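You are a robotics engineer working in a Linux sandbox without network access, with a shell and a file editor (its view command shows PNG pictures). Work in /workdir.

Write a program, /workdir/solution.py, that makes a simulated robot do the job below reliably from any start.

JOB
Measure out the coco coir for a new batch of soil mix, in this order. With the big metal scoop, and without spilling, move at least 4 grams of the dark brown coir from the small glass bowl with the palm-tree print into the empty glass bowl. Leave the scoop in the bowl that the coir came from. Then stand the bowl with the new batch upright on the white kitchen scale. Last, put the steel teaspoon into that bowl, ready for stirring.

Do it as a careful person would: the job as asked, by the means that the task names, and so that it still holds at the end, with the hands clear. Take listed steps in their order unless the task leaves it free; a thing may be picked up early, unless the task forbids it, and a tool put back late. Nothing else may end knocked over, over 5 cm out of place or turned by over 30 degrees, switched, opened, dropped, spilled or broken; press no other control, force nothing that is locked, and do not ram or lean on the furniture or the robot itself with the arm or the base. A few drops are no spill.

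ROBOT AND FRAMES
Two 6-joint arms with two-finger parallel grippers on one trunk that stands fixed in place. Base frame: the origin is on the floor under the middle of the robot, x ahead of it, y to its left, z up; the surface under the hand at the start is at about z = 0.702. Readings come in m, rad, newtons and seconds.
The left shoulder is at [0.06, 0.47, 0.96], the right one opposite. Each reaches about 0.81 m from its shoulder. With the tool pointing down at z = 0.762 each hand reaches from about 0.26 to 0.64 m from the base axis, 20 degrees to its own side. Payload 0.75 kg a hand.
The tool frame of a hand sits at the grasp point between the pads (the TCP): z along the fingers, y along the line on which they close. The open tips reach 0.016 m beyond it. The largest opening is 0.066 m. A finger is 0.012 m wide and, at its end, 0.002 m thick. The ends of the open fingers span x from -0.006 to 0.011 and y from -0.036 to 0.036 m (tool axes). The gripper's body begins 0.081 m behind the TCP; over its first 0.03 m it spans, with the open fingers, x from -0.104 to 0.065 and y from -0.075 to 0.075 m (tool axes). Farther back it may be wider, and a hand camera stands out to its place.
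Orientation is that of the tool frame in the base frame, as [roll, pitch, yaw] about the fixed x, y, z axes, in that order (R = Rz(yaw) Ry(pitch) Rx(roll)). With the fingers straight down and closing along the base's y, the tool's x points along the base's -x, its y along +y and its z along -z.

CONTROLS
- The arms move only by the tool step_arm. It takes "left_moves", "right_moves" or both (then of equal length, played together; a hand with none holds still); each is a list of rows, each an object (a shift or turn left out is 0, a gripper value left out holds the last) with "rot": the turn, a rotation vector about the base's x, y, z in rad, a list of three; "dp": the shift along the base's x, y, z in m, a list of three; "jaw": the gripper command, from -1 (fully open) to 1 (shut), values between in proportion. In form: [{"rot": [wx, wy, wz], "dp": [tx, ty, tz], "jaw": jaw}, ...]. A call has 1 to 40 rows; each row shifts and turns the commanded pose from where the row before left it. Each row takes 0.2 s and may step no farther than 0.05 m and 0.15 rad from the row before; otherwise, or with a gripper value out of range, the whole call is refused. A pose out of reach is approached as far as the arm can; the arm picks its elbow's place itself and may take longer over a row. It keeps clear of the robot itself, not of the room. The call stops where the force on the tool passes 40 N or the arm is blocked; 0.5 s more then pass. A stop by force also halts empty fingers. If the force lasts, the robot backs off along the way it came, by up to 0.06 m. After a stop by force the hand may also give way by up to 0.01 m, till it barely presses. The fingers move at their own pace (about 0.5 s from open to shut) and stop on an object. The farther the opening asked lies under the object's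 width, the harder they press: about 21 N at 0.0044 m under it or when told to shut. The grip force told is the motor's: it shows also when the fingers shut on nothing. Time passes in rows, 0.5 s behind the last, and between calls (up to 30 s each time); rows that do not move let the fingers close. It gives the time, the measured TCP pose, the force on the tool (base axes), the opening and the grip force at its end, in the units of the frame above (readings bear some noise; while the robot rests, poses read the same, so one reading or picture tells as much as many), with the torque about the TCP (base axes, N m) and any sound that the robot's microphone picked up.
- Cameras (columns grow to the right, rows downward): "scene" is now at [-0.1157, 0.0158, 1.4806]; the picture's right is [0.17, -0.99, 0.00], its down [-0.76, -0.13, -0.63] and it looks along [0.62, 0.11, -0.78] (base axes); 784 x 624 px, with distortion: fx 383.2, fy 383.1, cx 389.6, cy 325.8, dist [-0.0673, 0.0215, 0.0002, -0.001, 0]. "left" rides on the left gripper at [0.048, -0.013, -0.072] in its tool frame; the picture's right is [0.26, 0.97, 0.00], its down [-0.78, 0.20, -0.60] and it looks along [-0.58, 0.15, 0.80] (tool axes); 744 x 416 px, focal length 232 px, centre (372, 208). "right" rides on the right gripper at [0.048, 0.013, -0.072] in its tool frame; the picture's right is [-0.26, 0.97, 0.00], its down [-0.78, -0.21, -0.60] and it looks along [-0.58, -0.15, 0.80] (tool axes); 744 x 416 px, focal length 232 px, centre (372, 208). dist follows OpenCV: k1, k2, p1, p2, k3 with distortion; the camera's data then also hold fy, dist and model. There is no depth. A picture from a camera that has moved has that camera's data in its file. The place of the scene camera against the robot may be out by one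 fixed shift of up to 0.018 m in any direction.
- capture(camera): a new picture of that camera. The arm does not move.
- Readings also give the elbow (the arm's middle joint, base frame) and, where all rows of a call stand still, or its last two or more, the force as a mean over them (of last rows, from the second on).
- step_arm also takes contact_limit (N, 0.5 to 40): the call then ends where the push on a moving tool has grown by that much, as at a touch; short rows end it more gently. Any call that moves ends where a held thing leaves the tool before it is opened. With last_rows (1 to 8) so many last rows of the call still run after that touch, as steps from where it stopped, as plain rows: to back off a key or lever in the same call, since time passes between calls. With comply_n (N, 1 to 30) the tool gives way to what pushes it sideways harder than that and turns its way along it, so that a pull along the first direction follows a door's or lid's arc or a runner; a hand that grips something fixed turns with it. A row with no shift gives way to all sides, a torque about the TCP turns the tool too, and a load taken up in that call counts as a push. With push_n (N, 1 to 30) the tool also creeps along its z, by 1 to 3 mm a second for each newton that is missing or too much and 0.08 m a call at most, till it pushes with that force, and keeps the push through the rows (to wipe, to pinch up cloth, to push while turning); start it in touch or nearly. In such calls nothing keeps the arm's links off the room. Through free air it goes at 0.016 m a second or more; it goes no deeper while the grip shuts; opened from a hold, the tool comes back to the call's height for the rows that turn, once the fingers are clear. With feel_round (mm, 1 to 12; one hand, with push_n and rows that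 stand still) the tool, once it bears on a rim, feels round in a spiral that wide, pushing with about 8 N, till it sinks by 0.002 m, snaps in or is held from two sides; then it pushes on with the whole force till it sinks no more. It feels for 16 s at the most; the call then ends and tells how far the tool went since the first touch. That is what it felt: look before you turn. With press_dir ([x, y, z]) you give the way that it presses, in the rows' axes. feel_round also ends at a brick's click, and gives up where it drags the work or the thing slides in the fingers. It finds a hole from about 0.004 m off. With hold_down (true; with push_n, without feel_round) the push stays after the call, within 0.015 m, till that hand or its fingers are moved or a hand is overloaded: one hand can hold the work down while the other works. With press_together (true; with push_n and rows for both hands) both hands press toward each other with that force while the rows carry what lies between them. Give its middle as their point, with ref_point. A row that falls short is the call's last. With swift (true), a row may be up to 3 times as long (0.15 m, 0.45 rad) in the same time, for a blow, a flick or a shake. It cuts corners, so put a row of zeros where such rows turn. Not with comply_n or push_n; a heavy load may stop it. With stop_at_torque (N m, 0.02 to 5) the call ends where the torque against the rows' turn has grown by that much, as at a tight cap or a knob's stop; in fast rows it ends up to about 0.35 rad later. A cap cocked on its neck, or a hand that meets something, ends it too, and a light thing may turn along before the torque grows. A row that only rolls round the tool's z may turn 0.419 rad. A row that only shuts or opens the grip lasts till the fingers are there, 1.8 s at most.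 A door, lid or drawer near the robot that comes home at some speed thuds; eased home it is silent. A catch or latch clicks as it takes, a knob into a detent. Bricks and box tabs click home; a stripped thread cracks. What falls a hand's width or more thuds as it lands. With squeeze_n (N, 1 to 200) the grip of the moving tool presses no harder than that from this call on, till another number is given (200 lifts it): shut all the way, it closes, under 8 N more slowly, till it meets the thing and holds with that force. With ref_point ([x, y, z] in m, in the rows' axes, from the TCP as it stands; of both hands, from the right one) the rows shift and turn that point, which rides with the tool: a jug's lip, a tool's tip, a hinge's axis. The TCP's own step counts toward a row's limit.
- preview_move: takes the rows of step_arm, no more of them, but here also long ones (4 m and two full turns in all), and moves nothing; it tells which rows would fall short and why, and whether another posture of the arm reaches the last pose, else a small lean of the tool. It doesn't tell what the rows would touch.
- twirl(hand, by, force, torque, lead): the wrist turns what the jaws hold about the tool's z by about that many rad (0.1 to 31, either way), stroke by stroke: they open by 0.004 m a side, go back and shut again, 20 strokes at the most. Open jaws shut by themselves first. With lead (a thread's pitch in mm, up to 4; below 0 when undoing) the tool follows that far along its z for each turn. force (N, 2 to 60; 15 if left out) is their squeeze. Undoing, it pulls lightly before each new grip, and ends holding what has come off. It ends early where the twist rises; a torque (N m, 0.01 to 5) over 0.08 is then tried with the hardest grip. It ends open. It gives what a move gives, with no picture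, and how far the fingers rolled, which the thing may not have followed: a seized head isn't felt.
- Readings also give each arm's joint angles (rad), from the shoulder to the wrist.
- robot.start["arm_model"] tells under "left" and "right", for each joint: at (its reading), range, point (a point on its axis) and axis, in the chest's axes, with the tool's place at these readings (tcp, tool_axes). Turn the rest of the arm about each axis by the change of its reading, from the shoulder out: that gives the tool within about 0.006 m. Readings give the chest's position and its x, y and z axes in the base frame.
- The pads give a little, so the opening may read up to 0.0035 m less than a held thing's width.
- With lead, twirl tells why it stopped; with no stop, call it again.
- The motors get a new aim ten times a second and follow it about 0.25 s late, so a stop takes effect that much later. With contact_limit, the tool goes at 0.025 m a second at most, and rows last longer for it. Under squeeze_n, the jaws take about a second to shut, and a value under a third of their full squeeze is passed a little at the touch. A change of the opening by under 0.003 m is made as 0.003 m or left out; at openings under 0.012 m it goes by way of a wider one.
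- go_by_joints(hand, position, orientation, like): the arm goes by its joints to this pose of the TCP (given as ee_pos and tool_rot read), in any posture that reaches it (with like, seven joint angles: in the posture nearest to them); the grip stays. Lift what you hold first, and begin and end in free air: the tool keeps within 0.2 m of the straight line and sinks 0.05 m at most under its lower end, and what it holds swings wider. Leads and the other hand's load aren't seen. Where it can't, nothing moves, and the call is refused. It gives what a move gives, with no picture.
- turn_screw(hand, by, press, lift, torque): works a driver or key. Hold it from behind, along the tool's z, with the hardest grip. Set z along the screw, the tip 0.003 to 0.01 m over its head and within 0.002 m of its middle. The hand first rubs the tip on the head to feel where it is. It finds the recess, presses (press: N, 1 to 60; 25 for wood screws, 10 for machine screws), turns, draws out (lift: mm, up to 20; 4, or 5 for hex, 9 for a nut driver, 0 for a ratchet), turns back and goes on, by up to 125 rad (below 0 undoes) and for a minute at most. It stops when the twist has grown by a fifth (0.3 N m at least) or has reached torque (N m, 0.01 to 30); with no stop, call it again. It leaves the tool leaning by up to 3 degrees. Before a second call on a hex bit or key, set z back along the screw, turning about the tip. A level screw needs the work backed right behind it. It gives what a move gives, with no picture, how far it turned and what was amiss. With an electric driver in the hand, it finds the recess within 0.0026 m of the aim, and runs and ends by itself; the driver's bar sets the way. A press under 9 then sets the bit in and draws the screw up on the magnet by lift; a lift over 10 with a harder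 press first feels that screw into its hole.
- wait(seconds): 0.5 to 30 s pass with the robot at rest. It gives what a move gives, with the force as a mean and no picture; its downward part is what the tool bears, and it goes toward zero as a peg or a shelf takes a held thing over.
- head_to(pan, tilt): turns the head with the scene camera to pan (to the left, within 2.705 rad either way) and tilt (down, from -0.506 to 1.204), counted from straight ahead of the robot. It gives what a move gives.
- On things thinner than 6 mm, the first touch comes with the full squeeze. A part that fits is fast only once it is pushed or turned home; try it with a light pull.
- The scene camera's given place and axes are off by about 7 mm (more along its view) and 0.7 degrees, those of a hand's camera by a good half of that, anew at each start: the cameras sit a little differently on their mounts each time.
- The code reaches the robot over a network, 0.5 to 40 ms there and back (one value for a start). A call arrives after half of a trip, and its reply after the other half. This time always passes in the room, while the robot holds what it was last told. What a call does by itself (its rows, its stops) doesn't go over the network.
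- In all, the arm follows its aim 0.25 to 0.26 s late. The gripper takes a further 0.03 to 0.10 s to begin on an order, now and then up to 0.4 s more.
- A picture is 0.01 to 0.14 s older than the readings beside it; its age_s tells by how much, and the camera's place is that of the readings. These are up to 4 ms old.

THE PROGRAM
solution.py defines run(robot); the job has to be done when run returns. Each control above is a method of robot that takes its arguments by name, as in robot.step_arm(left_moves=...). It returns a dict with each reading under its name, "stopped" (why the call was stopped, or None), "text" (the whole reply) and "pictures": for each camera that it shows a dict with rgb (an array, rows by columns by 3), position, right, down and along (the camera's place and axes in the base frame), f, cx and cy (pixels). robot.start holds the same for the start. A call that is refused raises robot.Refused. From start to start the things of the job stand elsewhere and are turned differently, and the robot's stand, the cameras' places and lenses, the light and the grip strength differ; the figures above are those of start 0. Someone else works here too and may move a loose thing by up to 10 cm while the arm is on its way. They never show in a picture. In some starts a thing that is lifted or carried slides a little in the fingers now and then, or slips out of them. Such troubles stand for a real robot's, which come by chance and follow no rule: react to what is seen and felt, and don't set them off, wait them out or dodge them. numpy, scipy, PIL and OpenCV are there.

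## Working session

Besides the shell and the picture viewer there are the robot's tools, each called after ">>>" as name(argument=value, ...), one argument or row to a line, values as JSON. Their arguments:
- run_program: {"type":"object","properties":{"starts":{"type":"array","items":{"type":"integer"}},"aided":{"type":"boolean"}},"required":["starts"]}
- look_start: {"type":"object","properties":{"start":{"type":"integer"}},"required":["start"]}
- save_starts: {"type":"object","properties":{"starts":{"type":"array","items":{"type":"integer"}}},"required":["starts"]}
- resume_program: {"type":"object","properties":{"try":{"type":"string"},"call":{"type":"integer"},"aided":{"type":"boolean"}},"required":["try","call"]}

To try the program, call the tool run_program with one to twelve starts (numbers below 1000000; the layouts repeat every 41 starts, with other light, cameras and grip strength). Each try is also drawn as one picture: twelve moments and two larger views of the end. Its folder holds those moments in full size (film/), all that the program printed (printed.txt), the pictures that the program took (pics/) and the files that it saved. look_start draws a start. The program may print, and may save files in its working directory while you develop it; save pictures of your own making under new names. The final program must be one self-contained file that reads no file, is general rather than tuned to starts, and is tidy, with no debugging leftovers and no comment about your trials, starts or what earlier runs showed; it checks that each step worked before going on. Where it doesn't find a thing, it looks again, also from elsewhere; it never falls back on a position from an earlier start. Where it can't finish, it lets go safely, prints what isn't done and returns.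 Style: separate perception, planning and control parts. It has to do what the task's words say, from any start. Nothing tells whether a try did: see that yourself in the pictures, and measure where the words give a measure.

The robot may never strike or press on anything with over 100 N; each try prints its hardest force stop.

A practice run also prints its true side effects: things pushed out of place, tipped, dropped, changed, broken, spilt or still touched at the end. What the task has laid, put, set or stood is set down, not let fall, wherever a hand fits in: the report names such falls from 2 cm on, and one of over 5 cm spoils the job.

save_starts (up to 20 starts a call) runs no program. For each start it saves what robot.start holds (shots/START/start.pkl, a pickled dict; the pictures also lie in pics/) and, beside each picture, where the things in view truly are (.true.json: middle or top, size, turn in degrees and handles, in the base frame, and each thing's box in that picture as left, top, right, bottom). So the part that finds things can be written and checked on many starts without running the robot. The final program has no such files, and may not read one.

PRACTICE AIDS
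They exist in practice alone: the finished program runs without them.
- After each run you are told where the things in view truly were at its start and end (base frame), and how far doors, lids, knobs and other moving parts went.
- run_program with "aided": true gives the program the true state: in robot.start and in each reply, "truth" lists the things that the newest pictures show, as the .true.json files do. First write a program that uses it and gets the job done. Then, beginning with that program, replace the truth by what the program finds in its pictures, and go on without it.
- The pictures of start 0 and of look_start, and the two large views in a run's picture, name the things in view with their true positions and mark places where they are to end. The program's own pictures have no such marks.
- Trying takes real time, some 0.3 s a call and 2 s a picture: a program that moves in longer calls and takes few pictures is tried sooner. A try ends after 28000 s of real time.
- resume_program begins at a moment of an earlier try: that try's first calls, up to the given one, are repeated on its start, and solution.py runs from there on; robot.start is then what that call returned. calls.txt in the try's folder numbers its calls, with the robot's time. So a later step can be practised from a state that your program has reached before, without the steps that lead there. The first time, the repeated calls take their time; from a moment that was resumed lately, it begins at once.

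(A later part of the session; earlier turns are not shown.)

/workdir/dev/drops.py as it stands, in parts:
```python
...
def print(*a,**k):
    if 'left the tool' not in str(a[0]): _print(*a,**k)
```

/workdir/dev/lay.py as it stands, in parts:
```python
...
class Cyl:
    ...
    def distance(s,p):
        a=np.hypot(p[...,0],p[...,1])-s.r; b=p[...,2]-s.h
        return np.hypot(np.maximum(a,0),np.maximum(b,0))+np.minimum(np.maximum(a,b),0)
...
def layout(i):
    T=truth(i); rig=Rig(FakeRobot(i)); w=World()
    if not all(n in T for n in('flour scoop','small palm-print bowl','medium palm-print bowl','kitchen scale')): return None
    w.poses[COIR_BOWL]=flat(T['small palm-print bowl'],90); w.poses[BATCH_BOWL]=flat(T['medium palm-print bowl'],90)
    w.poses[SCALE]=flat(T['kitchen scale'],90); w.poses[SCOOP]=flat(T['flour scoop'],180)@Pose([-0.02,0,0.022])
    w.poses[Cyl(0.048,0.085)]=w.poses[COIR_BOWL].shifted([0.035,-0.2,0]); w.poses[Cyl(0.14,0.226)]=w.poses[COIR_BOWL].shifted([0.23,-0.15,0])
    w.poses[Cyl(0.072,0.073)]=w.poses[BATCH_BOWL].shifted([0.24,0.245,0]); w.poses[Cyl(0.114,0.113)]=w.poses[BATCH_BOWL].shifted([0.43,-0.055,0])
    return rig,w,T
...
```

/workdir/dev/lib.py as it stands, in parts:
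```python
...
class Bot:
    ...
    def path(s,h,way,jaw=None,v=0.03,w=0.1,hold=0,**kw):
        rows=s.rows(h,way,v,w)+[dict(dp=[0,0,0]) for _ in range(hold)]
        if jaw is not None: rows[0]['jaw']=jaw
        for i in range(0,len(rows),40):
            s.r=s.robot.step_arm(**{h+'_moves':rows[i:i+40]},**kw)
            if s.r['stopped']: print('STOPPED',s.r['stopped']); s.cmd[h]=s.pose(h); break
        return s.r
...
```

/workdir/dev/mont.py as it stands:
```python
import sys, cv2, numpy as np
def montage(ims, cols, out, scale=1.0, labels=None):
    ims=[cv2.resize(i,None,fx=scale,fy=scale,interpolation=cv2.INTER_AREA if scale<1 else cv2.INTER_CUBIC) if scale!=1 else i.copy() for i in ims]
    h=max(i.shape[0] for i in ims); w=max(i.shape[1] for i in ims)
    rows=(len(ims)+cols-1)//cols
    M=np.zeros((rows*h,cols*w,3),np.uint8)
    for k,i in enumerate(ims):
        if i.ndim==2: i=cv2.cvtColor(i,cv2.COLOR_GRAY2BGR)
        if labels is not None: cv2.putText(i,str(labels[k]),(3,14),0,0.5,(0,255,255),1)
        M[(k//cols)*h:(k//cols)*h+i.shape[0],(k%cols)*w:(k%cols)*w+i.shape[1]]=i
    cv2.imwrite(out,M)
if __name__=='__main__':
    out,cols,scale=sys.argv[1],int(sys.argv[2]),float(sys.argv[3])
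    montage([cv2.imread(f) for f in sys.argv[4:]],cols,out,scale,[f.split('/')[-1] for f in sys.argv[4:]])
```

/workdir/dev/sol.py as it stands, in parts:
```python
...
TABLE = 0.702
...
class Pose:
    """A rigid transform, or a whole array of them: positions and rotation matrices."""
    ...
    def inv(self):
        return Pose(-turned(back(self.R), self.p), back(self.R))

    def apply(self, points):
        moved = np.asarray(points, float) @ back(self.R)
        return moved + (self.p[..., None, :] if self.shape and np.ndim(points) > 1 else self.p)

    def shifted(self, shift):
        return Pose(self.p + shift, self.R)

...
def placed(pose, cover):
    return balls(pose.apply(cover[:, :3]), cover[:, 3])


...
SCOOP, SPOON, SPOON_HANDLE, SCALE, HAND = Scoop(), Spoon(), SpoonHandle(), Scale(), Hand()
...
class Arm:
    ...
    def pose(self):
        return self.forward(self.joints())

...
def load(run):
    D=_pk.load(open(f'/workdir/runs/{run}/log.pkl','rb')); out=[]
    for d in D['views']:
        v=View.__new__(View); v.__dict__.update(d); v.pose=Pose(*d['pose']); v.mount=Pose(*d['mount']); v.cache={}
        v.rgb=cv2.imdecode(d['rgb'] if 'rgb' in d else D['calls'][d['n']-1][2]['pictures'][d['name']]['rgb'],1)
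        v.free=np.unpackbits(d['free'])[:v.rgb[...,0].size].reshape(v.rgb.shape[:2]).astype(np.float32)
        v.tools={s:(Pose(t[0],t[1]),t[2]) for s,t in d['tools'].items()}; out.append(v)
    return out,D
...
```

View /workdir/view/a.png

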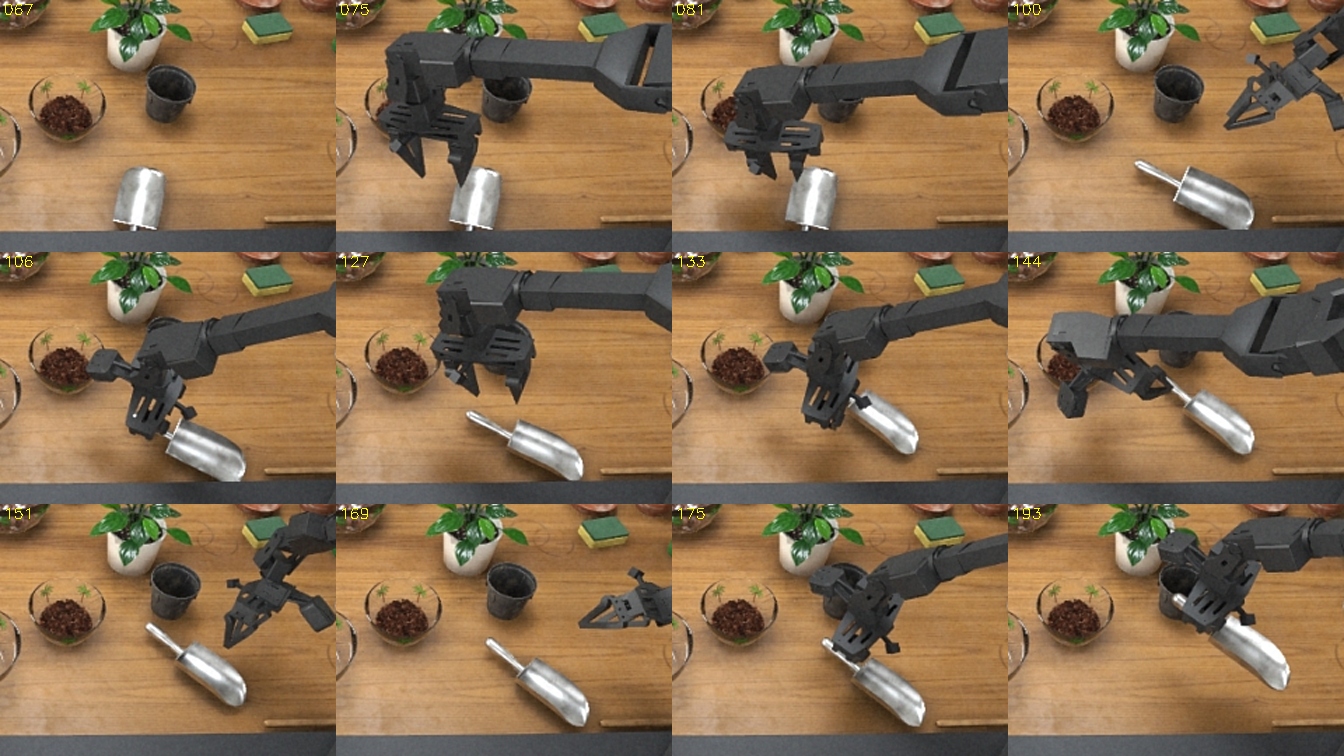

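```bash
cd /workdir && export OMP_NUM_THREADS=1 OPENBLAS_NUM_THREADS=1 && ls runs/063_start524/pics/*.png | sed 's/.*\///' | awk -F_ '$1>=95 && $1<=152' | tr '\n' ' '; grep -n "class Clutter" -A62 src/40_perception.py; grep -n "class Hand" -A50 src/15_shapes.py
```

```text
096_right.png 099_right.png 100_scene.png 105_right.png 106_scene.png 122_right.png 126_right.png 127_scene.png 132_right.png 133_scene.png 139_right.png 143_right.png 144_scene.png 150_right.png 151_scene.png 364:class Clutter:
365-    """The room that other things take up: what no view sees through to the bare table, and leaves."""
366-
367-    GRID, HEIGHTS = Grid(0.2, 0.84, -0.62, 0.48, 0.01), np.arange(0.015, 0.32, 0.01)
368-
369-    def __init__(self, poses, views):
370-        points = np.stack([self.GRID.points(TABLE + height) for height in self.HEIGHTS], 2)
371-        taken, bare, green = np.zeros((3,) + points.shape[:-1])
372-        for view in views:
373-            known = sum(view.silhouette(pose.apply(np.r_[shape.hull, shape.outline(UP)[0]]))
374-                        for shape, pose in poses.items())
375-            seen, wood = view.shows(points), view.sample(self.wood(view), points) > 0.5
376-            bare += seen & wood
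377-            taken += seen & ~wood & (view.sample(known, points) < 0.5)
378-            green += seen & (view.sample(channel(view, "leaf"), points) > 0.2)
379-        standing = np.logical_and.accumulate((taken >= 2) & (taken >= 3 * bare), 2)
380-        leaves = (green >= 4) & (green > 0.6 * taken) & (bare == 0)
381-        solid = ndimage.binary_opening(standing | leaves, np.ones((2, 2, 1)))
382-        # Glass stands higher than what it holds.
383-        solid |= solid[..., 2:3] & (self.HEIGHTS < 0.08)
384-        self.clearance = np.ones(solid.shape)
385-        if solid.any():
386-            self.clearance = ndimage.distance_transform_edt(~solid) * self.GRID.cell
387-
388-    @staticmethod
389-    def wood(view):
390-        red, green, blue = cv2.split(np.log(cv2.GaussianBlur(view.rgb.astype(np.float32), (0, 0), 1.0) + 2))
391-        rough = cv2.GaussianBlur(np.abs(red - cv2.GaussianBlur(red, (0, 0), 3)), (0, 0), 1.5)
392-        brown = (np.abs(red - green - 0.375) < 0.275) & (green - blue > 0.18) & (red > np.log(40))
393-        return (brown & (rough < 0.05)).astype(np.float32)
394-
395-    def distance(self, points):
396-        cells = (points - [*self.GRID.origin, TABLE + self.HEIGHTS[0]]) / self.GRID.cell
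397-        index = np.clip(np.round(cells), 0, np.array(self.clearance.shape) - 1).astype(int)
398-        beyond = np.linalg.norm(cells - index, axis=-1) * self.GRID.cell
399-        return np.hypot(self.clearance[tuple(np.moveaxis(index, -1, 0))], beyond) - 0.007
217:class Hand:
218-    """The gripper, in the tool's frame."""
219-
220-    # Along a finger: z, its radius there, and x of the two balls that cover it.
221-    FINGER = np.array([[12, 3, -3, 8], [3, 4.5, -2, 8], [-10, 6.5, -2, 10], [-25, 10, -2, 13],
222-                       [-45, 14, -3, 22], [-65, 18, -3, 22]]) / 1000
223-    BODY = np.r_[block([-0.04, -0.08, -0.14], [0.045, 0.08, -0.078], 0.022),
224-                 block([-0.11, -0.027, -0.13], [-0.03, 0.027, -0.076], 0.018),
225-                 balls([[0.045, 0, -0.088]], 0.026), balls([[0, 0, -0.16], [0, 0, -0.2]], 0.045)]
226-    BULK = np.array([[0, 0, -0.03, 0.05], [0, 0.04, -0.1, 0.06], [0, -0.04, -0.1, 0.06],
227-                     [-0.07, 0, -0.1, 0.05], [0, 0, -0.18, 0.055]])
228-
229-    def wedges(self, opening):
230-        """Corners whose hull covers each finger as the hand's own camera sees it."""
231-        cuts = [(0.017, 0.012, -0.007, 0.004), (-0.025, 0.022, -0.013, 0.017), (-0.064, 0.015, -0.02, 0.08)]
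232-        corners = np.array([[x, y + opening / 2, z] for z, front, rear, thick in cuts
233-                            for x in (front, rear) for y in (-0.0005, thick)])
234-        return corners, corners * [1, -1, 1]
235-
236-    def tips(self, opening):
237-        return np.column_stack(combinations([-0.006, 0.011], np.array([-1, 1]) * (opening / 2 + 0.002), [0.016]))
238-
239-    def fingers(self, opening):
240-        return np.array([[x, side * (opening / 2 + radius), z, radius]
241-                         for side in (1, -1) for z, radius, *across in self.FINGER for x in across])
242-
243-
244-COIR_BOWL = Bowl("coir bowl", 0.072, 0.073)
245-BATCH_BOWL = Bowl("batch bowl", 0.085, 0.081)
246-SCOOP, SPOON, SPOON_HANDLE, SCALE, HAND = Scoop(), Spoon(), SpoonHandle(), Scale(), Hand()
```

```bash
cd /workdir && export OMP_NUM_THREADS=1 OPENBLAS_NUM_THREADS=1 && cat > dev/z8.py <<'EOF'
import sys,json,cv2,numpy as np; sys.path.insert(0,'/workdir/dev')
from lay import *
from mont import montage
rig,w,T=layout(32); arm=rig.arms['right']; pot=Cyl(0.048,0.085); at=Pose([0.495,-0.27,TABLE])
ims=[];lab=[]
for k in ['096','099','105','122','126','132','139','143','150']:
    f=f'/workdir/runs/063_start524/pics/{k}_right'; j=json.load(open(f+'.json')); im=cv2.imread(f+'.png')
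    cam=Pose(j['position'],np.array([j['right'],j['down'],j['along']]).T); tool=cam@arm.camera.pose.inv()
    b=placed(tool,HAND.BODY); d=pot.distance(at.inv().apply(b[:,:3]))-b[:,3]
    low=tool.shifted(0.05*tool.R[:,2]); b2=placed(low,HAND.BODY); d2=pot.distance(at.inv().apply(b2[:,:3]))-b2[:,3]
    print(k,tool.p.round(3),tool.R[:,2].round(2),'body to pot',d.min().round(3),'5cm further',d2.min().round(3),HAND.BODY[d2.argmin()].round(3))
    ims.append(im); lab.append(k)
montage(ims,3,'/workdir/view/a.png',0.55,lab)
EOF
cd dev && python3 z8.py
```

```text
096 [ 0.299 -0.271  0.883] [ 0.03  0.41 -0.91] body to pot 0.188 5cm further 0.145 [-0.018  0.058 -0.1    0.022]
099 [ 0.367 -0.322  0.859] [-0.15  0.64 -0.75] body to pot 0.133 5cm further 0.088 [ 0.023  0.058 -0.1    0.022]
105 [ 0.313 -0.224  0.776] [ 0.02 -0.22 -0.98] body to pot 0.105 5cm further 0.072 [-0.018 -0.058 -0.1    0.022]
122 [ 0.29  -0.27   0.879] [-0.24 -0.26 -0.94] body to pot 0.169 5cm further 0.133 [-0.018 -0.058 -0.1    0.022]
126 [ 0.309 -0.2    0.864] [-0.23 -0.36 -0.9 ] body to pot 0.15 5cm further 0.108 [-0.092  0.009 -0.094  0.018]
132 [ 0.321 -0.228  0.774] [-0.09 -0.18 -0.98] body to pot 0.084 5cm further 0.054 [-0.018 -0.058 -0.1    0.022]
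139 [ 0.362 -0.3    0.879] [-0.24 -0.25 -0.94] body to pot 0.136 5cm further 0.092 [-0.092 -0.009 -0.094  0.018]
143 [ 0.352 -0.192  0.837] [ 0.01 -0.74 -0.67] body to pot 0.149 5cm further 0.103 [ 0.023 -0.058 -0.1    0.022]
150 [ 0.382 -0.363  0.781] [-0.25  0.28 -0.93] body to pot 0.068 5cm further 0.035 [ 0.045  0.    -0.088  0.026]
```

View /workdir/view/a.png

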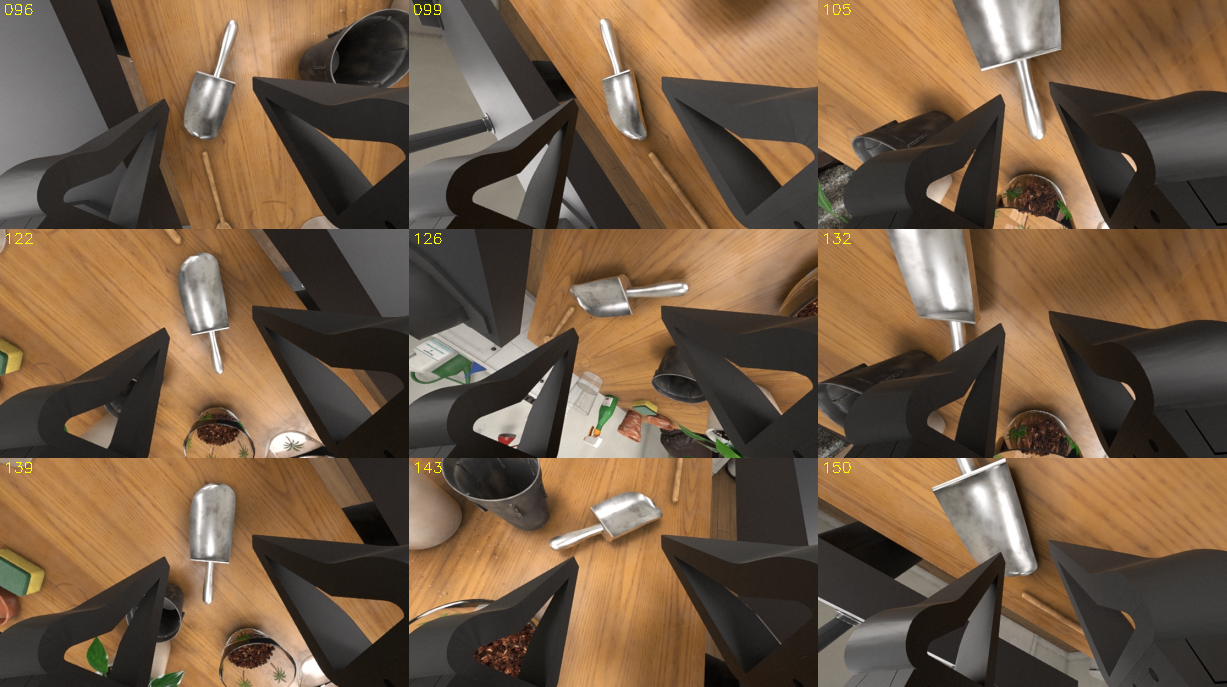

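```bash
cd /workdir && python3 - <<'EOF'
import sys,cv2,numpy as np; sys.path.insert(0,'dev')
from mont import montage
n=['100','106','127','133','144','151']
ims=[]
for k in n:
    im=cv2.imread(f'runs/063_start524/pics/{k}_scene.png')[300:400,440:540]
    im=(255*(im/255.)**0.6).astype(np.uint8); im=cv2.resize(im,None,fx=4,fy=4,interpolation=cv2.INTER_CUBIC)
    for t in range(0,400,50): im[t,::6]=(0,255,255); im[::6,t]=(0,255,255)
    ims.append(im)
montage(ims,3,'view/a.png',1,n)
EOF
```

```text
(no output)
```

View /workdir/view/a.png

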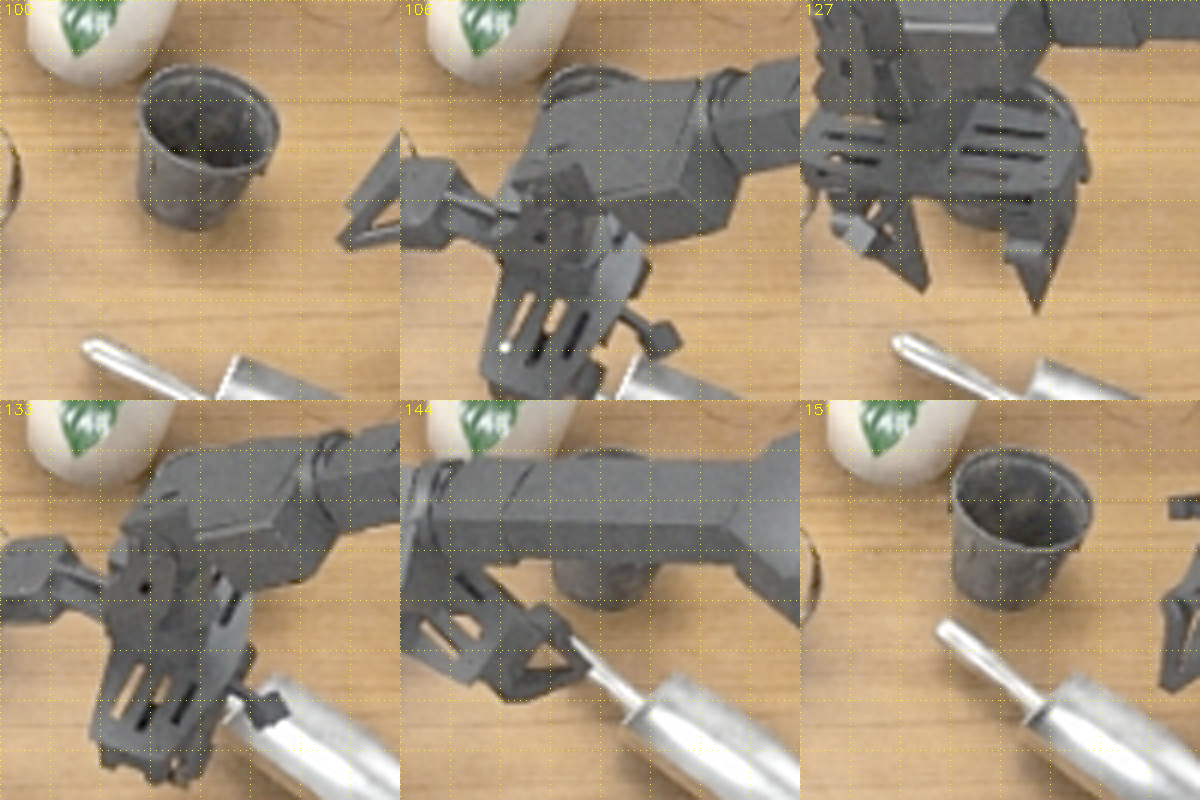

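>>> run_program(
  starts=[493,494,495,496,497,498,499,500,501,502,503,517],
)

```text
start 493: the program ran to its end; ended at 788 s after 410 calls; force stops 0; side effects: none; picture: runs/064_start493/film.png
truly, at the start (base frame, m): flour scoop middle [0.323, -0.315, 0.723], turned -129.0 degrees; small palm-print bowl middle [0.51, -0.22, 0.738], turned -90.0 degrees; medium palm-print bowl middle [0.42, -0.05, 0.742], turned -90.0 degrees; kitchen scale pan top [0.388, 0.14, 0.72], turned -90.0 degrees; teaspoon middle [0.554, -0.057, 0.709], turned 84.0 degrees; kitchen scale tare button middle [0.284, 0.085, 0.721], slid to -0.0 (shut 0.0, open 0.002); kitchen scale middle [0.37, 0.14, 0.711], turned -90.0 degrees
truly, at the end (base frame, m): flour scoop middle [0.483, -0.177, 0.789], turned 121.0 degrees; small palm-print bowl middle [0.51, -0.22, 0.738], turned -90.0 degrees; medium palm-print bowl middle [0.39, 0.14, 0.76], turned -103.0 degrees; kitchen scale pan top [0.388, 0.14, 0.72], turned -90.0 degrees; teaspoon middle [0.381, 0.15, 0.76], turned -46.0 degrees; small nursery pot middle [0.545, -0.42, 0.744], turned -90.0 degrees; wooden spoon middle [0.3, -0.7, 0.71], turned -90.0 degrees; plain glass tumbler middle [0.565, 0.325, 0.745], turned -20.0 degrees
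truly, parts that move: kitchen scale tare button slides from 0 (shut) to 2 (open) mm: -0 at the start, -0 to -0 on the way, -0 at the end
Setback: the scoop isn't where it was.

start 494: the program ran to its end; ended at 567 s after 295 calls; force stops 0; side effects: none; picture: runs/064_start494/film.png
truly, at the start (base frame, m): flour scoop middle [0.274, -0.307, 0.723], turned -84.0 degrees; small palm-print bowl middle [0.477, -0.197, 0.738], turned 114.0 degrees; medium palm-print bowl middle [0.391, -0.001, 0.742], turned 178.0 degrees; kitchen scale pan top [0.388, 0.19, 0.72], turned -90.0 degrees; teaspoon middle [0.53, 0.1, 0.709], turned -90.0 degrees; kitchen scale tare button middle [0.284, 0.135, 0.721], slid to -0.0 (shut 0.0, open 0.002); kitchen scale middle [0.37, 0.19, 0.711], turned -90.0 degrees; small nursery pot middle [0.545, -0.37, 0.744], turned -90.0 degrees; potted climbing plant middle [0.74, -0.32, 0.815], turned -90.0 degrees
truly, at the end (base frame, m): flour scoop middle [0.432, -0.223, 0.79], turned -149.0 degrees; small palm-print bowl middle [0.477, -0.197, 0.738], turned 114.0 degrees; medium palm-print bowl middle [0.387, 0.189, 0.76], turned 177.0 degrees; kitchen scale pan top [0.388, 0.19, 0.72], turned -90.0 degrees; teaspoon middle [0.388, 0.203, 0.759], turned -93.0 degrees; wooden spoon middle [0.3, -0.65, 0.71], turned -90.0 degrees; small nursery pot middle [0.545, -0.37, 0.744], turned -90.0 degrees; plain glass tumbler middle [0.565, 0.375, 0.745], turned -20.0 degrees
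truly, parts that move: kitchen scale tare button slides from 0 (shut) to 2 (open) mm: -0 at the start, -0 to -0 on the way, -0 at the end
Setback: the scoop isn't where it was.

start 495: the program ran to its end; ended at 651 s after 311 calls; force stops 0; side effects: none; picture: runs/064_start495/film.png
truly, at the start (base frame, m): flour scoop middle [0.33, -0.227, 0.723], turned -124.0 degrees; small palm-print bowl middle [0.51, -0.12, 0.738], turned -90.0 degrees; medium palm-print bowl middle [0.42, 0.05, 0.742], turned -90.0 degrees; kitchen scale pan top [0.388, 0.24, 0.72], turned -90.0 degrees; teaspoon middle [0.606, 0.088, 0.709], turned 127.0 degrees; kitchen scale tare button middle [0.284, 0.185, 0.721], slid to -0.0 (shut 0.0, open 0.002); kitchen scale middle [0.37, 0.24, 0.711], turned -90.0 degrees; small nursery pot middle [0.545, -0.32, 0.744], turned -90.0 degrees
truly, at the end (base frame, m): flour scoop middle [0.473, -0.087, 0.787], turned 135.0 degrees; small palm-print bowl middle [0.51, -0.12, 0.738], turned -90.0 degrees; medium palm-print bowl middle [0.394, 0.244, 0.76], turned -71.0 degrees; kitchen scale pan top [0.388, 0.24, 0.72], turned -90.0 degrees; teaspoon middle [0.378, 0.245, 0.759], turned 26.0 degrees; wooden spoon middle [0.3, -0.6, 0.71], turned -90.0 degrees; plain glass tumbler middle [0.565, 0.425, 0.745], turned -20.0 degrees; small nursery pot middle [0.545, -0.32, 0.744], turned -90.0 degrees; measuring jug middle [0.55, -0.75, 0.774], turned -70.0 degrees
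truly, parts that move: kitchen scale tare button slides from 0 (shut) to 2 (open) mm: -0 at the start, -0 to -0 on the way, -0 at the end

start 496: the program ran to its end; ended at 584 s after 286 calls; force stops 0; side effects: none; picture: runs/064_start496/film.png
truly, at the start (base frame, m): flour scoop middle [0.263, -0.176, 0.723], turned 87.0 degrees; small palm-print bowl middle [0.46, -0.152, 0.738], turned 120.0 degrees; medium palm-print bowl middle [0.381, 0.055, 0.742], turned -2.0 degrees; kitchen scale pan top [0.388, 0.24, 0.72], turned -90.0 degrees; teaspoon middle [0.588, 0.11, 0.709], turned -135.0 degrees; kitchen scale tare button middle [0.284, 0.185, 0.721], slid to -0.0 (shut 0.0, open 0.002); kitchen scale middle [0.37, 0.24, 0.711], turned -90.0 degrees; small flamingo bowl middle [0.66, 0.295, 0.738], turned -35.0 degrees; plain glass tumbler middle [0.565, 0.425, 0.745], turned -20.0 degrees; small nursery pot middle [0.545, -0.32, 0.744], turned -90.0 degrees
truly, at the end (base frame, m): flour scoop middle [0.463, -0.204, 0.79], turned -86.0 degrees; small palm-print bowl middle [0.46, -0.152, 0.738], turned 120.0 degrees; medium palm-print bowl middle [0.389, 0.241, 0.76], turned -3.0 degrees; kitchen scale pan top [0.388, 0.24, 0.72], turned -90.0 degrees; teaspoon middle [0.374, 0.24, 0.759], turned -10.0 degrees; wooden spoon middle [0.3, -0.6, 0.71], turned -90.0 degrees; plain glass tumbler middle [0.565, 0.425, 0.745], turned -20.0 degrees; small nursery pot middle [0.545, -0.32, 0.744], turned -90.0 degrees; measuring jug middle [0.55, -0.75, 0.774], turned -70.0 degrees
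truly, parts that move: kitchen scale tare button slides from 0 (shut) to 2 (open) mm: -0 at the start, -0 to -0 on the way, -0 at the end

start 497: the program ran to its end; ended at 922 s after 467 calls; force stops 0; side effects: none; picture: runs/064_start497/film.png
truly, at the start (base frame, m): flour scoop middle [0.235, -0.21, 0.723], turned -124.0 degrees; small palm-print bowl middle [0.46, -0.17, 0.738], turned -90.0 degrees; medium palm-print bowl middle [0.37, 0.0, 0.742], turned -90.0 degrees; kitchen scale pan top [0.338, 0.19, 0.72], turned -90.0 degrees; teaspoon middle [0.578, 0.045, 0.709], turned 21.0 degrees; kitchen scale middle [0.32, 0.19, 0.711], turned -90.0 degrees; small nursery pot middle [0.495, -0.37, 0.744], turned -90.0 degrees; kitchen scale tare button middle [0.234, 0.135, 0.721], slid to -0.0 (shut 0.0, open 0.002); potted climbing plant middle [0.69, -0.32, 0.815], turned -90.0 degrees; plain glass tumbler middle [0.515, 0.375, 0.745], turned -20.0 degrees; small flamingo bowl middle [0.61, 0.245, 0.738], turned -35.0 degrees
truly, at the end (base frame, m): flour scoop middle [0.447, -0.206, 0.789], turned -119.0 degrees; small palm-print bowl middle [0.471, -0.163, 0.738], turned -91.0 degrees; medium palm-print bowl middle [0.339, 0.186, 0.76], turned -95.0 degrees; kitchen scale pan top [0.338, 0.19, 0.72], turned -90.0 degrees; teaspoon middle [0.329, 0.196, 0.759], turned -32.0 degrees; small nursery pot middle [0.495, -0.37, 0.744], turned -90.0 degrees; plain glass tumbler middle [0.515, 0.375, 0.745], turned -20.0 degrees; wooden spoon middle [0.25, -0.65, 0.71], turned -90.0 degrees; measuring jug middle [0.5, -0.8, 0.774], turned -70.0 degrees
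truly, parts that move: kitchen scale tare button slides from 0 (shut) to 2 (open) mm: -0 at the start, -0 to -0 on the way, -0 at the end
Setback: the scoop isn't where it was.
Setback: the right arm stopped: stopped in row 5 (right hand): the held thing left the tool; the commanded pose is now the measured one.
Setback: the teaspoon isn't where it was.
Setback: the left arm stopped: stopped in row 10 (left hand): the held thing left the tool; the commanded pose is now the measured one.

start 498: the program ran to its end; ended at 668 s after 348 calls; force stops 0; side effects: none; picture: runs/064_start498/film.png
truly, at the start (base frame, m): flour scoop middle [0.319, -0.161, 0.723], turned 96.0 degrees; small palm-print bowl middle [0.46, -0.12, 0.738], turned -90.0 degrees; medium palm-print bowl middle [0.37, 0.05, 0.742], turned -90.0 degrees; kitchen scale pan top [0.338, 0.24, 0.72], turned -90.0 degrees; teaspoon middle [0.531, 0.095, 0.709], turned -58.0 degrees; kitchen scale tare button middle [0.234, 0.185, 0.721], slid to -0.0 (shut 0.0, open 0.002); kitchen scale middle [0.32, 0.24, 0.711], turned -90.0 degrees; small nursery pot middle [0.495, -0.32, 0.744], turned -90.0 degrees; potted climbing plant middle [0.69, -0.27, 0.815], turned -90.0 degrees
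truly, at the end (base frame, m): flour scoop middle [0.415, -0.097, 0.789], turned 151.0 degrees; small palm-print bowl middle [0.46, -0.12, 0.738], turned -90.0 degrees; medium palm-print bowl middle [0.337, 0.239, 0.76], turned -87.0 degrees; kitchen scale pan top [0.338, 0.24, 0.72], turned -90.0 degrees; teaspoon middle [0.331, 0.251, 0.76], turned -37.0 degrees; wooden spoon middle [0.25, -0.6, 0.71], turned -90.0 degrees; plain glass tumbler middle [0.515, 0.425, 0.745], turned -20.0 degrees; small nursery pot middle [0.495, -0.32, 0.744], turned -90.0 degrees; measuring jug middle [0.5, -0.75, 0.774], turned -70.0 degrees; kitchen scale middle [0.32, 0.24, 0.711], turned -90.0 degrees
truly, parts that move: kitchen scale tare button slides from 0 (shut) to 2 (open) mm: -0 at the start, -0 to -0 on the way, -0 at the end

start 499: the program ran to its end; ended at 638 s after 320 calls; force stops 0; side effects: none; picture: runs/064_start499/film.png
truly, at the start (base frame, m): flour scoop middle [0.308, -0.189, 0.723], turned 33.0 degrees; small palm-print bowl middle [0.51, -0.12, 0.738], turned -90.0 degrees; medium palm-print bowl middle [0.42, 0.05, 0.742], turned -90.0 degrees; kitchen scale pan top [0.388, 0.24, 0.72], turned -90.0 degrees; teaspoon middle [0.61, 0.09, 0.709], turned -163.0 degrees; kitchen scale tare button middle [0.284, 0.185, 0.721], slid to -0.0 (shut 0.0, open 0.002); kitchen scale middle [0.37, 0.24, 0.711], turned -90.0 degrees; small nursery pot middle [0.545, -0.32, 0.744], turned -90.0 degrees
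truly, at the end (base frame, m): flour scoop middle [0.461, -0.103, 0.79], turned 164.0 degrees; small palm-print bowl middle [0.51, -0.12, 0.738], turned -90.0 degrees; medium palm-print bowl middle [0.39, 0.235, 0.76], turned -97.0 degrees; kitchen scale pan top [0.388, 0.24, 0.72], turned -90.0 degrees; teaspoon middle [0.39, 0.246, 0.759], turned -99.0 degrees; wooden spoon middle [0.3, -0.6, 0.71], turned -90.0 degrees; plain glass tumbler middle [0.565, 0.425, 0.745], turned -20.0 degrees; small nursery pot middle [0.545, -0.32, 0.744], turned -90.0 degrees; measuring jug middle [0.55, -0.75, 0.774], turned -70.0 degrees; kitchen scale middle [0.37, 0.24, 0.711], turned -90.0 degrees
truly, parts that move: kitchen scale tare button slides from 0 (shut) to 2 (open) mm: -0 at the start, -0 to -0 on the way, -0 at the end; left table drawer slides from 0 (shut) to 300 (open) mm: 0 at the start, 0 to 0 on the way, 0 at the end

start 500: the program ran to its end; ended at 830 s after 417 calls; force stops 0; side effects: none; picture: runs/064_start500/film.png
truly, at the start (base frame, m): flour scoop middle [0.27, -0.291, 0.723], turned -81.0 degrees; small palm-print bowl middle [0.41, -0.17, 0.738], turned -90.0 degrees; medium palm-print bowl middle [0.32, 0.0, 0.742], turned -90.0 degrees; kitchen scale pan top [0.288, 0.19, 0.72], turned -90.0 degrees; teaspoon middle [0.493, 0.012, 0.709], turned -23.0 degrees; small nursery pot middle [0.445, -0.37, 0.744], turned -90.0 degrees; kitchen scale tare button middle [0.184, 0.135, 0.721], slid to -0.0 (shut 0.0, open 0.002); potted climbing plant middle [0.64, -0.32, 0.815], turned -90.0 degrees; kitchen scale middle [0.27, 0.19, 0.711], turned -90.0 degrees
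truly, at the end (base frame, m): flour scoop middle [0.388, -0.216, 0.79], turned -114.0 degrees; small palm-print bowl middle [0.41, -0.17, 0.738], turned -90.0 degrees; medium palm-print bowl middle [0.287, 0.188, 0.76], turned -88.0 degrees; kitchen scale pan top [0.288, 0.19, 0.72], turned -90.0 degrees; teaspoon middle [0.279, 0.197, 0.76], turned -70.0 degrees; small nursery pot middle [0.445, -0.37, 0.744], turned -90.0 degrees; plain glass tumbler middle [0.465, 0.375, 0.745], turned -20.0 degrees; wooden spoon middle [0.2, -0.65, 0.71], turned -90.0 degrees; measuring jug middle [0.45, -0.8, 0.774], turned -70.0 degrees; palm-print tumbler middle [0.59, 0.385, 0.745], turned 0.0 degrees; potted climbing plant middle [0.64, -0.32, 0.815], turned -90.0 degrees
truly, parts that move: kitchen scale tare button slides from 0 (shut) to 2 (open) mm: -0 at the start, -0 to -0 on the way, -0 at the end

start 501: the program ran to its end; ended at 785 s after 375 calls; force stops 0; side effects: none; picture: runs/064_start501/film.png
truly, at the start (base frame, m): flour scoop middle [0.249, -0.136, 0.723], turned 92.0 degrees; small palm-print bowl middle [0.51, -0.12, 0.738], turned -90.0 degrees; medium palm-print bowl middle [0.42, 0.05, 0.742], turned -90.0 degrees; kitchen scale pan top [0.388, 0.24, 0.72], turned -90.0 degrees; teaspoon middle [0.603, 0.103, 0.709], turned -33.0 degrees; kitchen scale tare button middle [0.284, 0.185, 0.721], slid to -0.0 (shut 0.0, open 0.002); kitchen scale middle [0.37, 0.24, 0.711], turned -90.0 degrees; small nursery pot middle [0.545, -0.32, 0.744], turned -90.0 degrees
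truly, at the end (base frame, m): flour scoop middle [0.462, -0.106, 0.789], turned 164.0 degrees; small palm-print bowl middle [0.51, -0.12, 0.738], turned -90.0 degrees; medium palm-print bowl middle [0.392, 0.24, 0.76], turned -93.0 degrees; kitchen scale pan top [0.388, 0.24, 0.72], turned -90.0 degrees; teaspoon middle [0.383, 0.25, 0.76], turned -13.0 degrees; wooden spoon middle [0.3, -0.6, 0.71], turned -90.0 degrees; plain glass tumbler middle [0.565, 0.425, 0.745], turned -20.0 degrees; small nursery pot middle [0.545, -0.32, 0.744], turned -90.0 degrees; measuring jug middle [0.55, -0.75, 0.774], turned -70.0 degrees; kitchen scale middle [0.37, 0.24, 0.711], turned -90.0 degrees
truly, parts that move: kitchen scale tare button slides from 0 (shut) to 2 (open) mm: -0 at the start, -0 to -0 on the way, -0 at the end

start 502: the program ran to its end; ended at 559 s after 283 calls; force stops 0; side effects: none; picture: runs/064_start502/film.png
truly, at the start (base frame, m): flour scoop middle [0.27, -0.4, 0.723], turned -86.0 degrees; small palm-print bowl middle [0.41, -0.22, 0.738], turned -90.0 degrees; medium palm-print bowl middle [0.32, -0.05, 0.742], turned -90.0 degrees; kitchen scale pan top [0.288, 0.14, 0.72], turned -90.0 degrees; teaspoon middle [0.497, -0.021, 0.709], turned -36.0 degrees; kitchen scale middle [0.27, 0.14, 0.711], turned -90.0 degrees; small flamingo bowl middle [0.56, 0.195, 0.738], turned -35.0 degrees; small nursery pot middle [0.445, -0.42, 0.744], turned -90.0 degrees; plain glass tumbler middle [0.465, 0.325, 0.745], turned -20.0 degrees; potted climbing plant middle [0.64, -0.37, 0.815], turned -90.0 degrees; paper cocktail parasol middle [0.771, 0.119, 0.83], turned -85.0 degrees
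truly, at the end (base frame, m): flour scoop middle [0.376, -0.257, 0.788], turned -134.0 degrees; small palm-print bowl middle [0.41, -0.22, 0.738], turned -90.0 degrees; medium palm-print bowl middle [0.285, 0.138, 0.76], turned -94.0 degrees; kitchen scale pan top [0.288, 0.14, 0.72], turned -90.0 degrees; teaspoon middle [0.287, 0.152, 0.76], turned -60.0 degrees; small nursery pot middle [0.445, -0.42, 0.744], turned -90.0 degrees; plain glass tumbler middle [0.465, 0.325, 0.745], turned -20.0 degrees; potted climbing plant middle [0.64, -0.37, 0.815], turned -90.0 degrees; wooden spoon middle [0.2, -0.7, 0.71], turned -90.0 degrees
truly, parts that move: kitchen scale tare button slides from 0 (shut) to 2 (open) mm: -0 at the start, -0 to -0 on the way, -0 at the end

start 503: the program ran to its end; ended at 740 s after 371 calls; force stops 0; side effects: none; picture: runs/064_start503/film.png
truly, at the start (base frame, m): flour scoop middle [0.293, -0.381, 0.723], turned 113.0 degrees; small palm-print bowl middle [0.46, -0.22, 0.738], turned -90.0 degrees; medium palm-print bowl middle [0.37, -0.05, 0.742], turned -90.0 degrees; kitchen scale pan top [0.338, 0.14, 0.72], turned -90.0 degrees; teaspoon middle [0.48, 0.05, 0.709], turned -90.0 degrees; kitchen scale middle [0.32, 0.14, 0.711], turned -90.0 degrees; kitchen scale tare button middle [0.234, 0.085, 0.721], slid to -0.0 (shut 0.0, open 0.002); small nursery pot middle [0.495, -0.42, 0.744], turned -90.0 degrees; potted climbing plant middle [0.69, -0.37, 0.815], turned -90.0 degrees; small flamingo bowl middle [0.61, 0.195, 0.738], turned -35.0 degrees; plain glass tumbler middle [0.515, 0.325, 0.745], turned -20.0 degrees
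truly, at the end (base frame, m): flour scoop middle [0.415, -0.193, 0.79], turned 152.0 degrees; small palm-print bowl middle [0.46, -0.22, 0.738], turned -90.0 degrees; medium palm-print bowl middle [0.334, 0.141, 0.76], turned -98.0 degrees; kitchen scale pan top [0.338, 0.14, 0.72], turned -90.0 degrees; teaspoon middle [0.332, 0.155, 0.76], turned -106.0 degrees; small nursery pot middle [0.495, -0.42, 0.744], turned -90.0 degrees; wooden spoon middle [0.25, -0.7, 0.71], turned -90.0 degrees; plain glass tumbler middle [0.515, 0.325, 0.745], turned -20.0 degrees
truly, parts that move: kitchen scale tare button slides from 0 (shut) to 2 (open) mm: -0 at the start, -0 to -0 on the way, -0 at the end
Setback: the left arm stopped: stopped in row 8 (left hand): the held thing left the tool; the commanded pose is now the measured one.

start 517: the program ran to its end; ended at 754 s after 372 calls; force stops 0; side effects: none; picture: runs/064_start517/film.png
truly, at the start (base frame, m): flour scoop middle [0.305, -0.331, 0.723], turned -79.0 degrees; small palm-print bowl middle [0.46, -0.17, 0.738], turned -90.0 degrees; medium palm-print bowl middle [0.37, 0.0, 0.742], turned -90.0 degrees; kitchen scale pan top [0.338, 0.19, 0.72], turned -90.0 degrees; teaspoon middle [0.537, -0.013, 0.709], turned 134.0 degrees; kitchen scale middle [0.32, 0.19, 0.711], turned -90.0 degrees; kitchen scale tare button middle [0.234, 0.135, 0.721], slid to -0.0 (shut 0.0, open 0.002); small flamingo bowl middle [0.61, 0.245, 0.738], turned -35.0 degrees; small nursery pot middle [0.495, -0.37, 0.744], turned -90.0 degrees; plain glass tumbler middle [0.515, 0.375, 0.745], turned -20.0 degrees; potted climbing plant middle [0.69, -0.32, 0.815], turned -90.0 degrees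; palm-print tumbler middle [0.64, 0.385, 0.745], turned 0.0 degrees; paper cocktail parasol middle [0.821, 0.169, 0.83], turned -85.0 degrees
truly, at the end (base frame, m): flour scoop middle [0.443, -0.217, 0.788], turned -104.0 degrees; small palm-print bowl middle [0.46, -0.17, 0.738], turned -90.0 degrees; medium palm-print bowl middle [0.338, 0.19, 0.76], turned -93.0 degrees; kitchen scale pan top [0.338, 0.19, 0.72], turned -90.0 degrees; teaspoon middle [0.348, 0.199, 0.76], turned -103.0 degrees; small nursery pot middle [0.495, -0.37, 0.744], turned -90.0 degrees; wooden spoon middle [0.25, -0.65, 0.71], turned -90.0 degrees; plain glass tumbler middle [0.515, 0.375, 0.745], turned -20.0 degrees; measuring jug middle [0.5, -0.8, 0.774], turned -70.0 degrees
truly, parts that move: kitchen scale tare button slides from 0 (shut) to 2 (open) mm: -0 at the start, -0 to -0 on the way, -0 at the end
```

```bash
cd /workdir && export OMP_NUM_THREADS=1 OPENBLAS_NUM_THREADS=1 && python3 dev/disp3.py 064 493:0.388,0.14 494:0.388,0.19 495:0.388,0.24 496:0.388,0.24 497:0.338,0.19 498:0.338,0.24 499:0.388,0.24 500:0.288,0.19 501:0.388,0.24 502:0.288,0.14 503:0.338,0.14 517:0.338,0.19
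```

```text
(no output)
```

View /workdir/view/a.png

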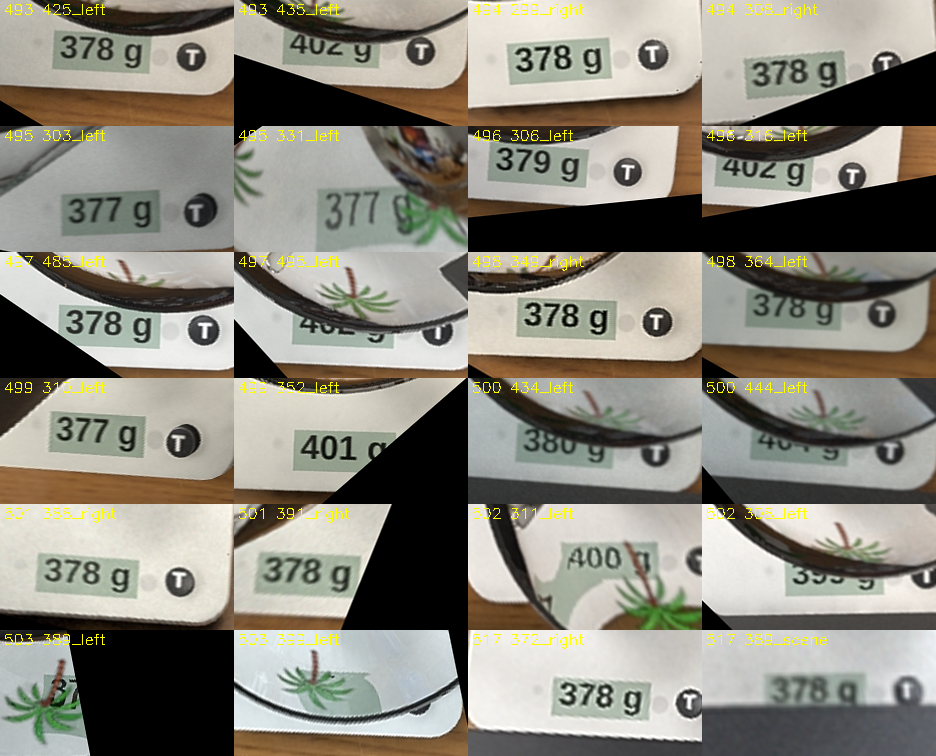

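```bash
cd /workdir && export OMP_NUM_THREADS=1 OPENBLAS_NUM_THREADS=1 && N=26 K=8 python3 dev/disp3.py 064 502:0.288,0.14 503:0.338,0.14
```

```text
(no output)
```

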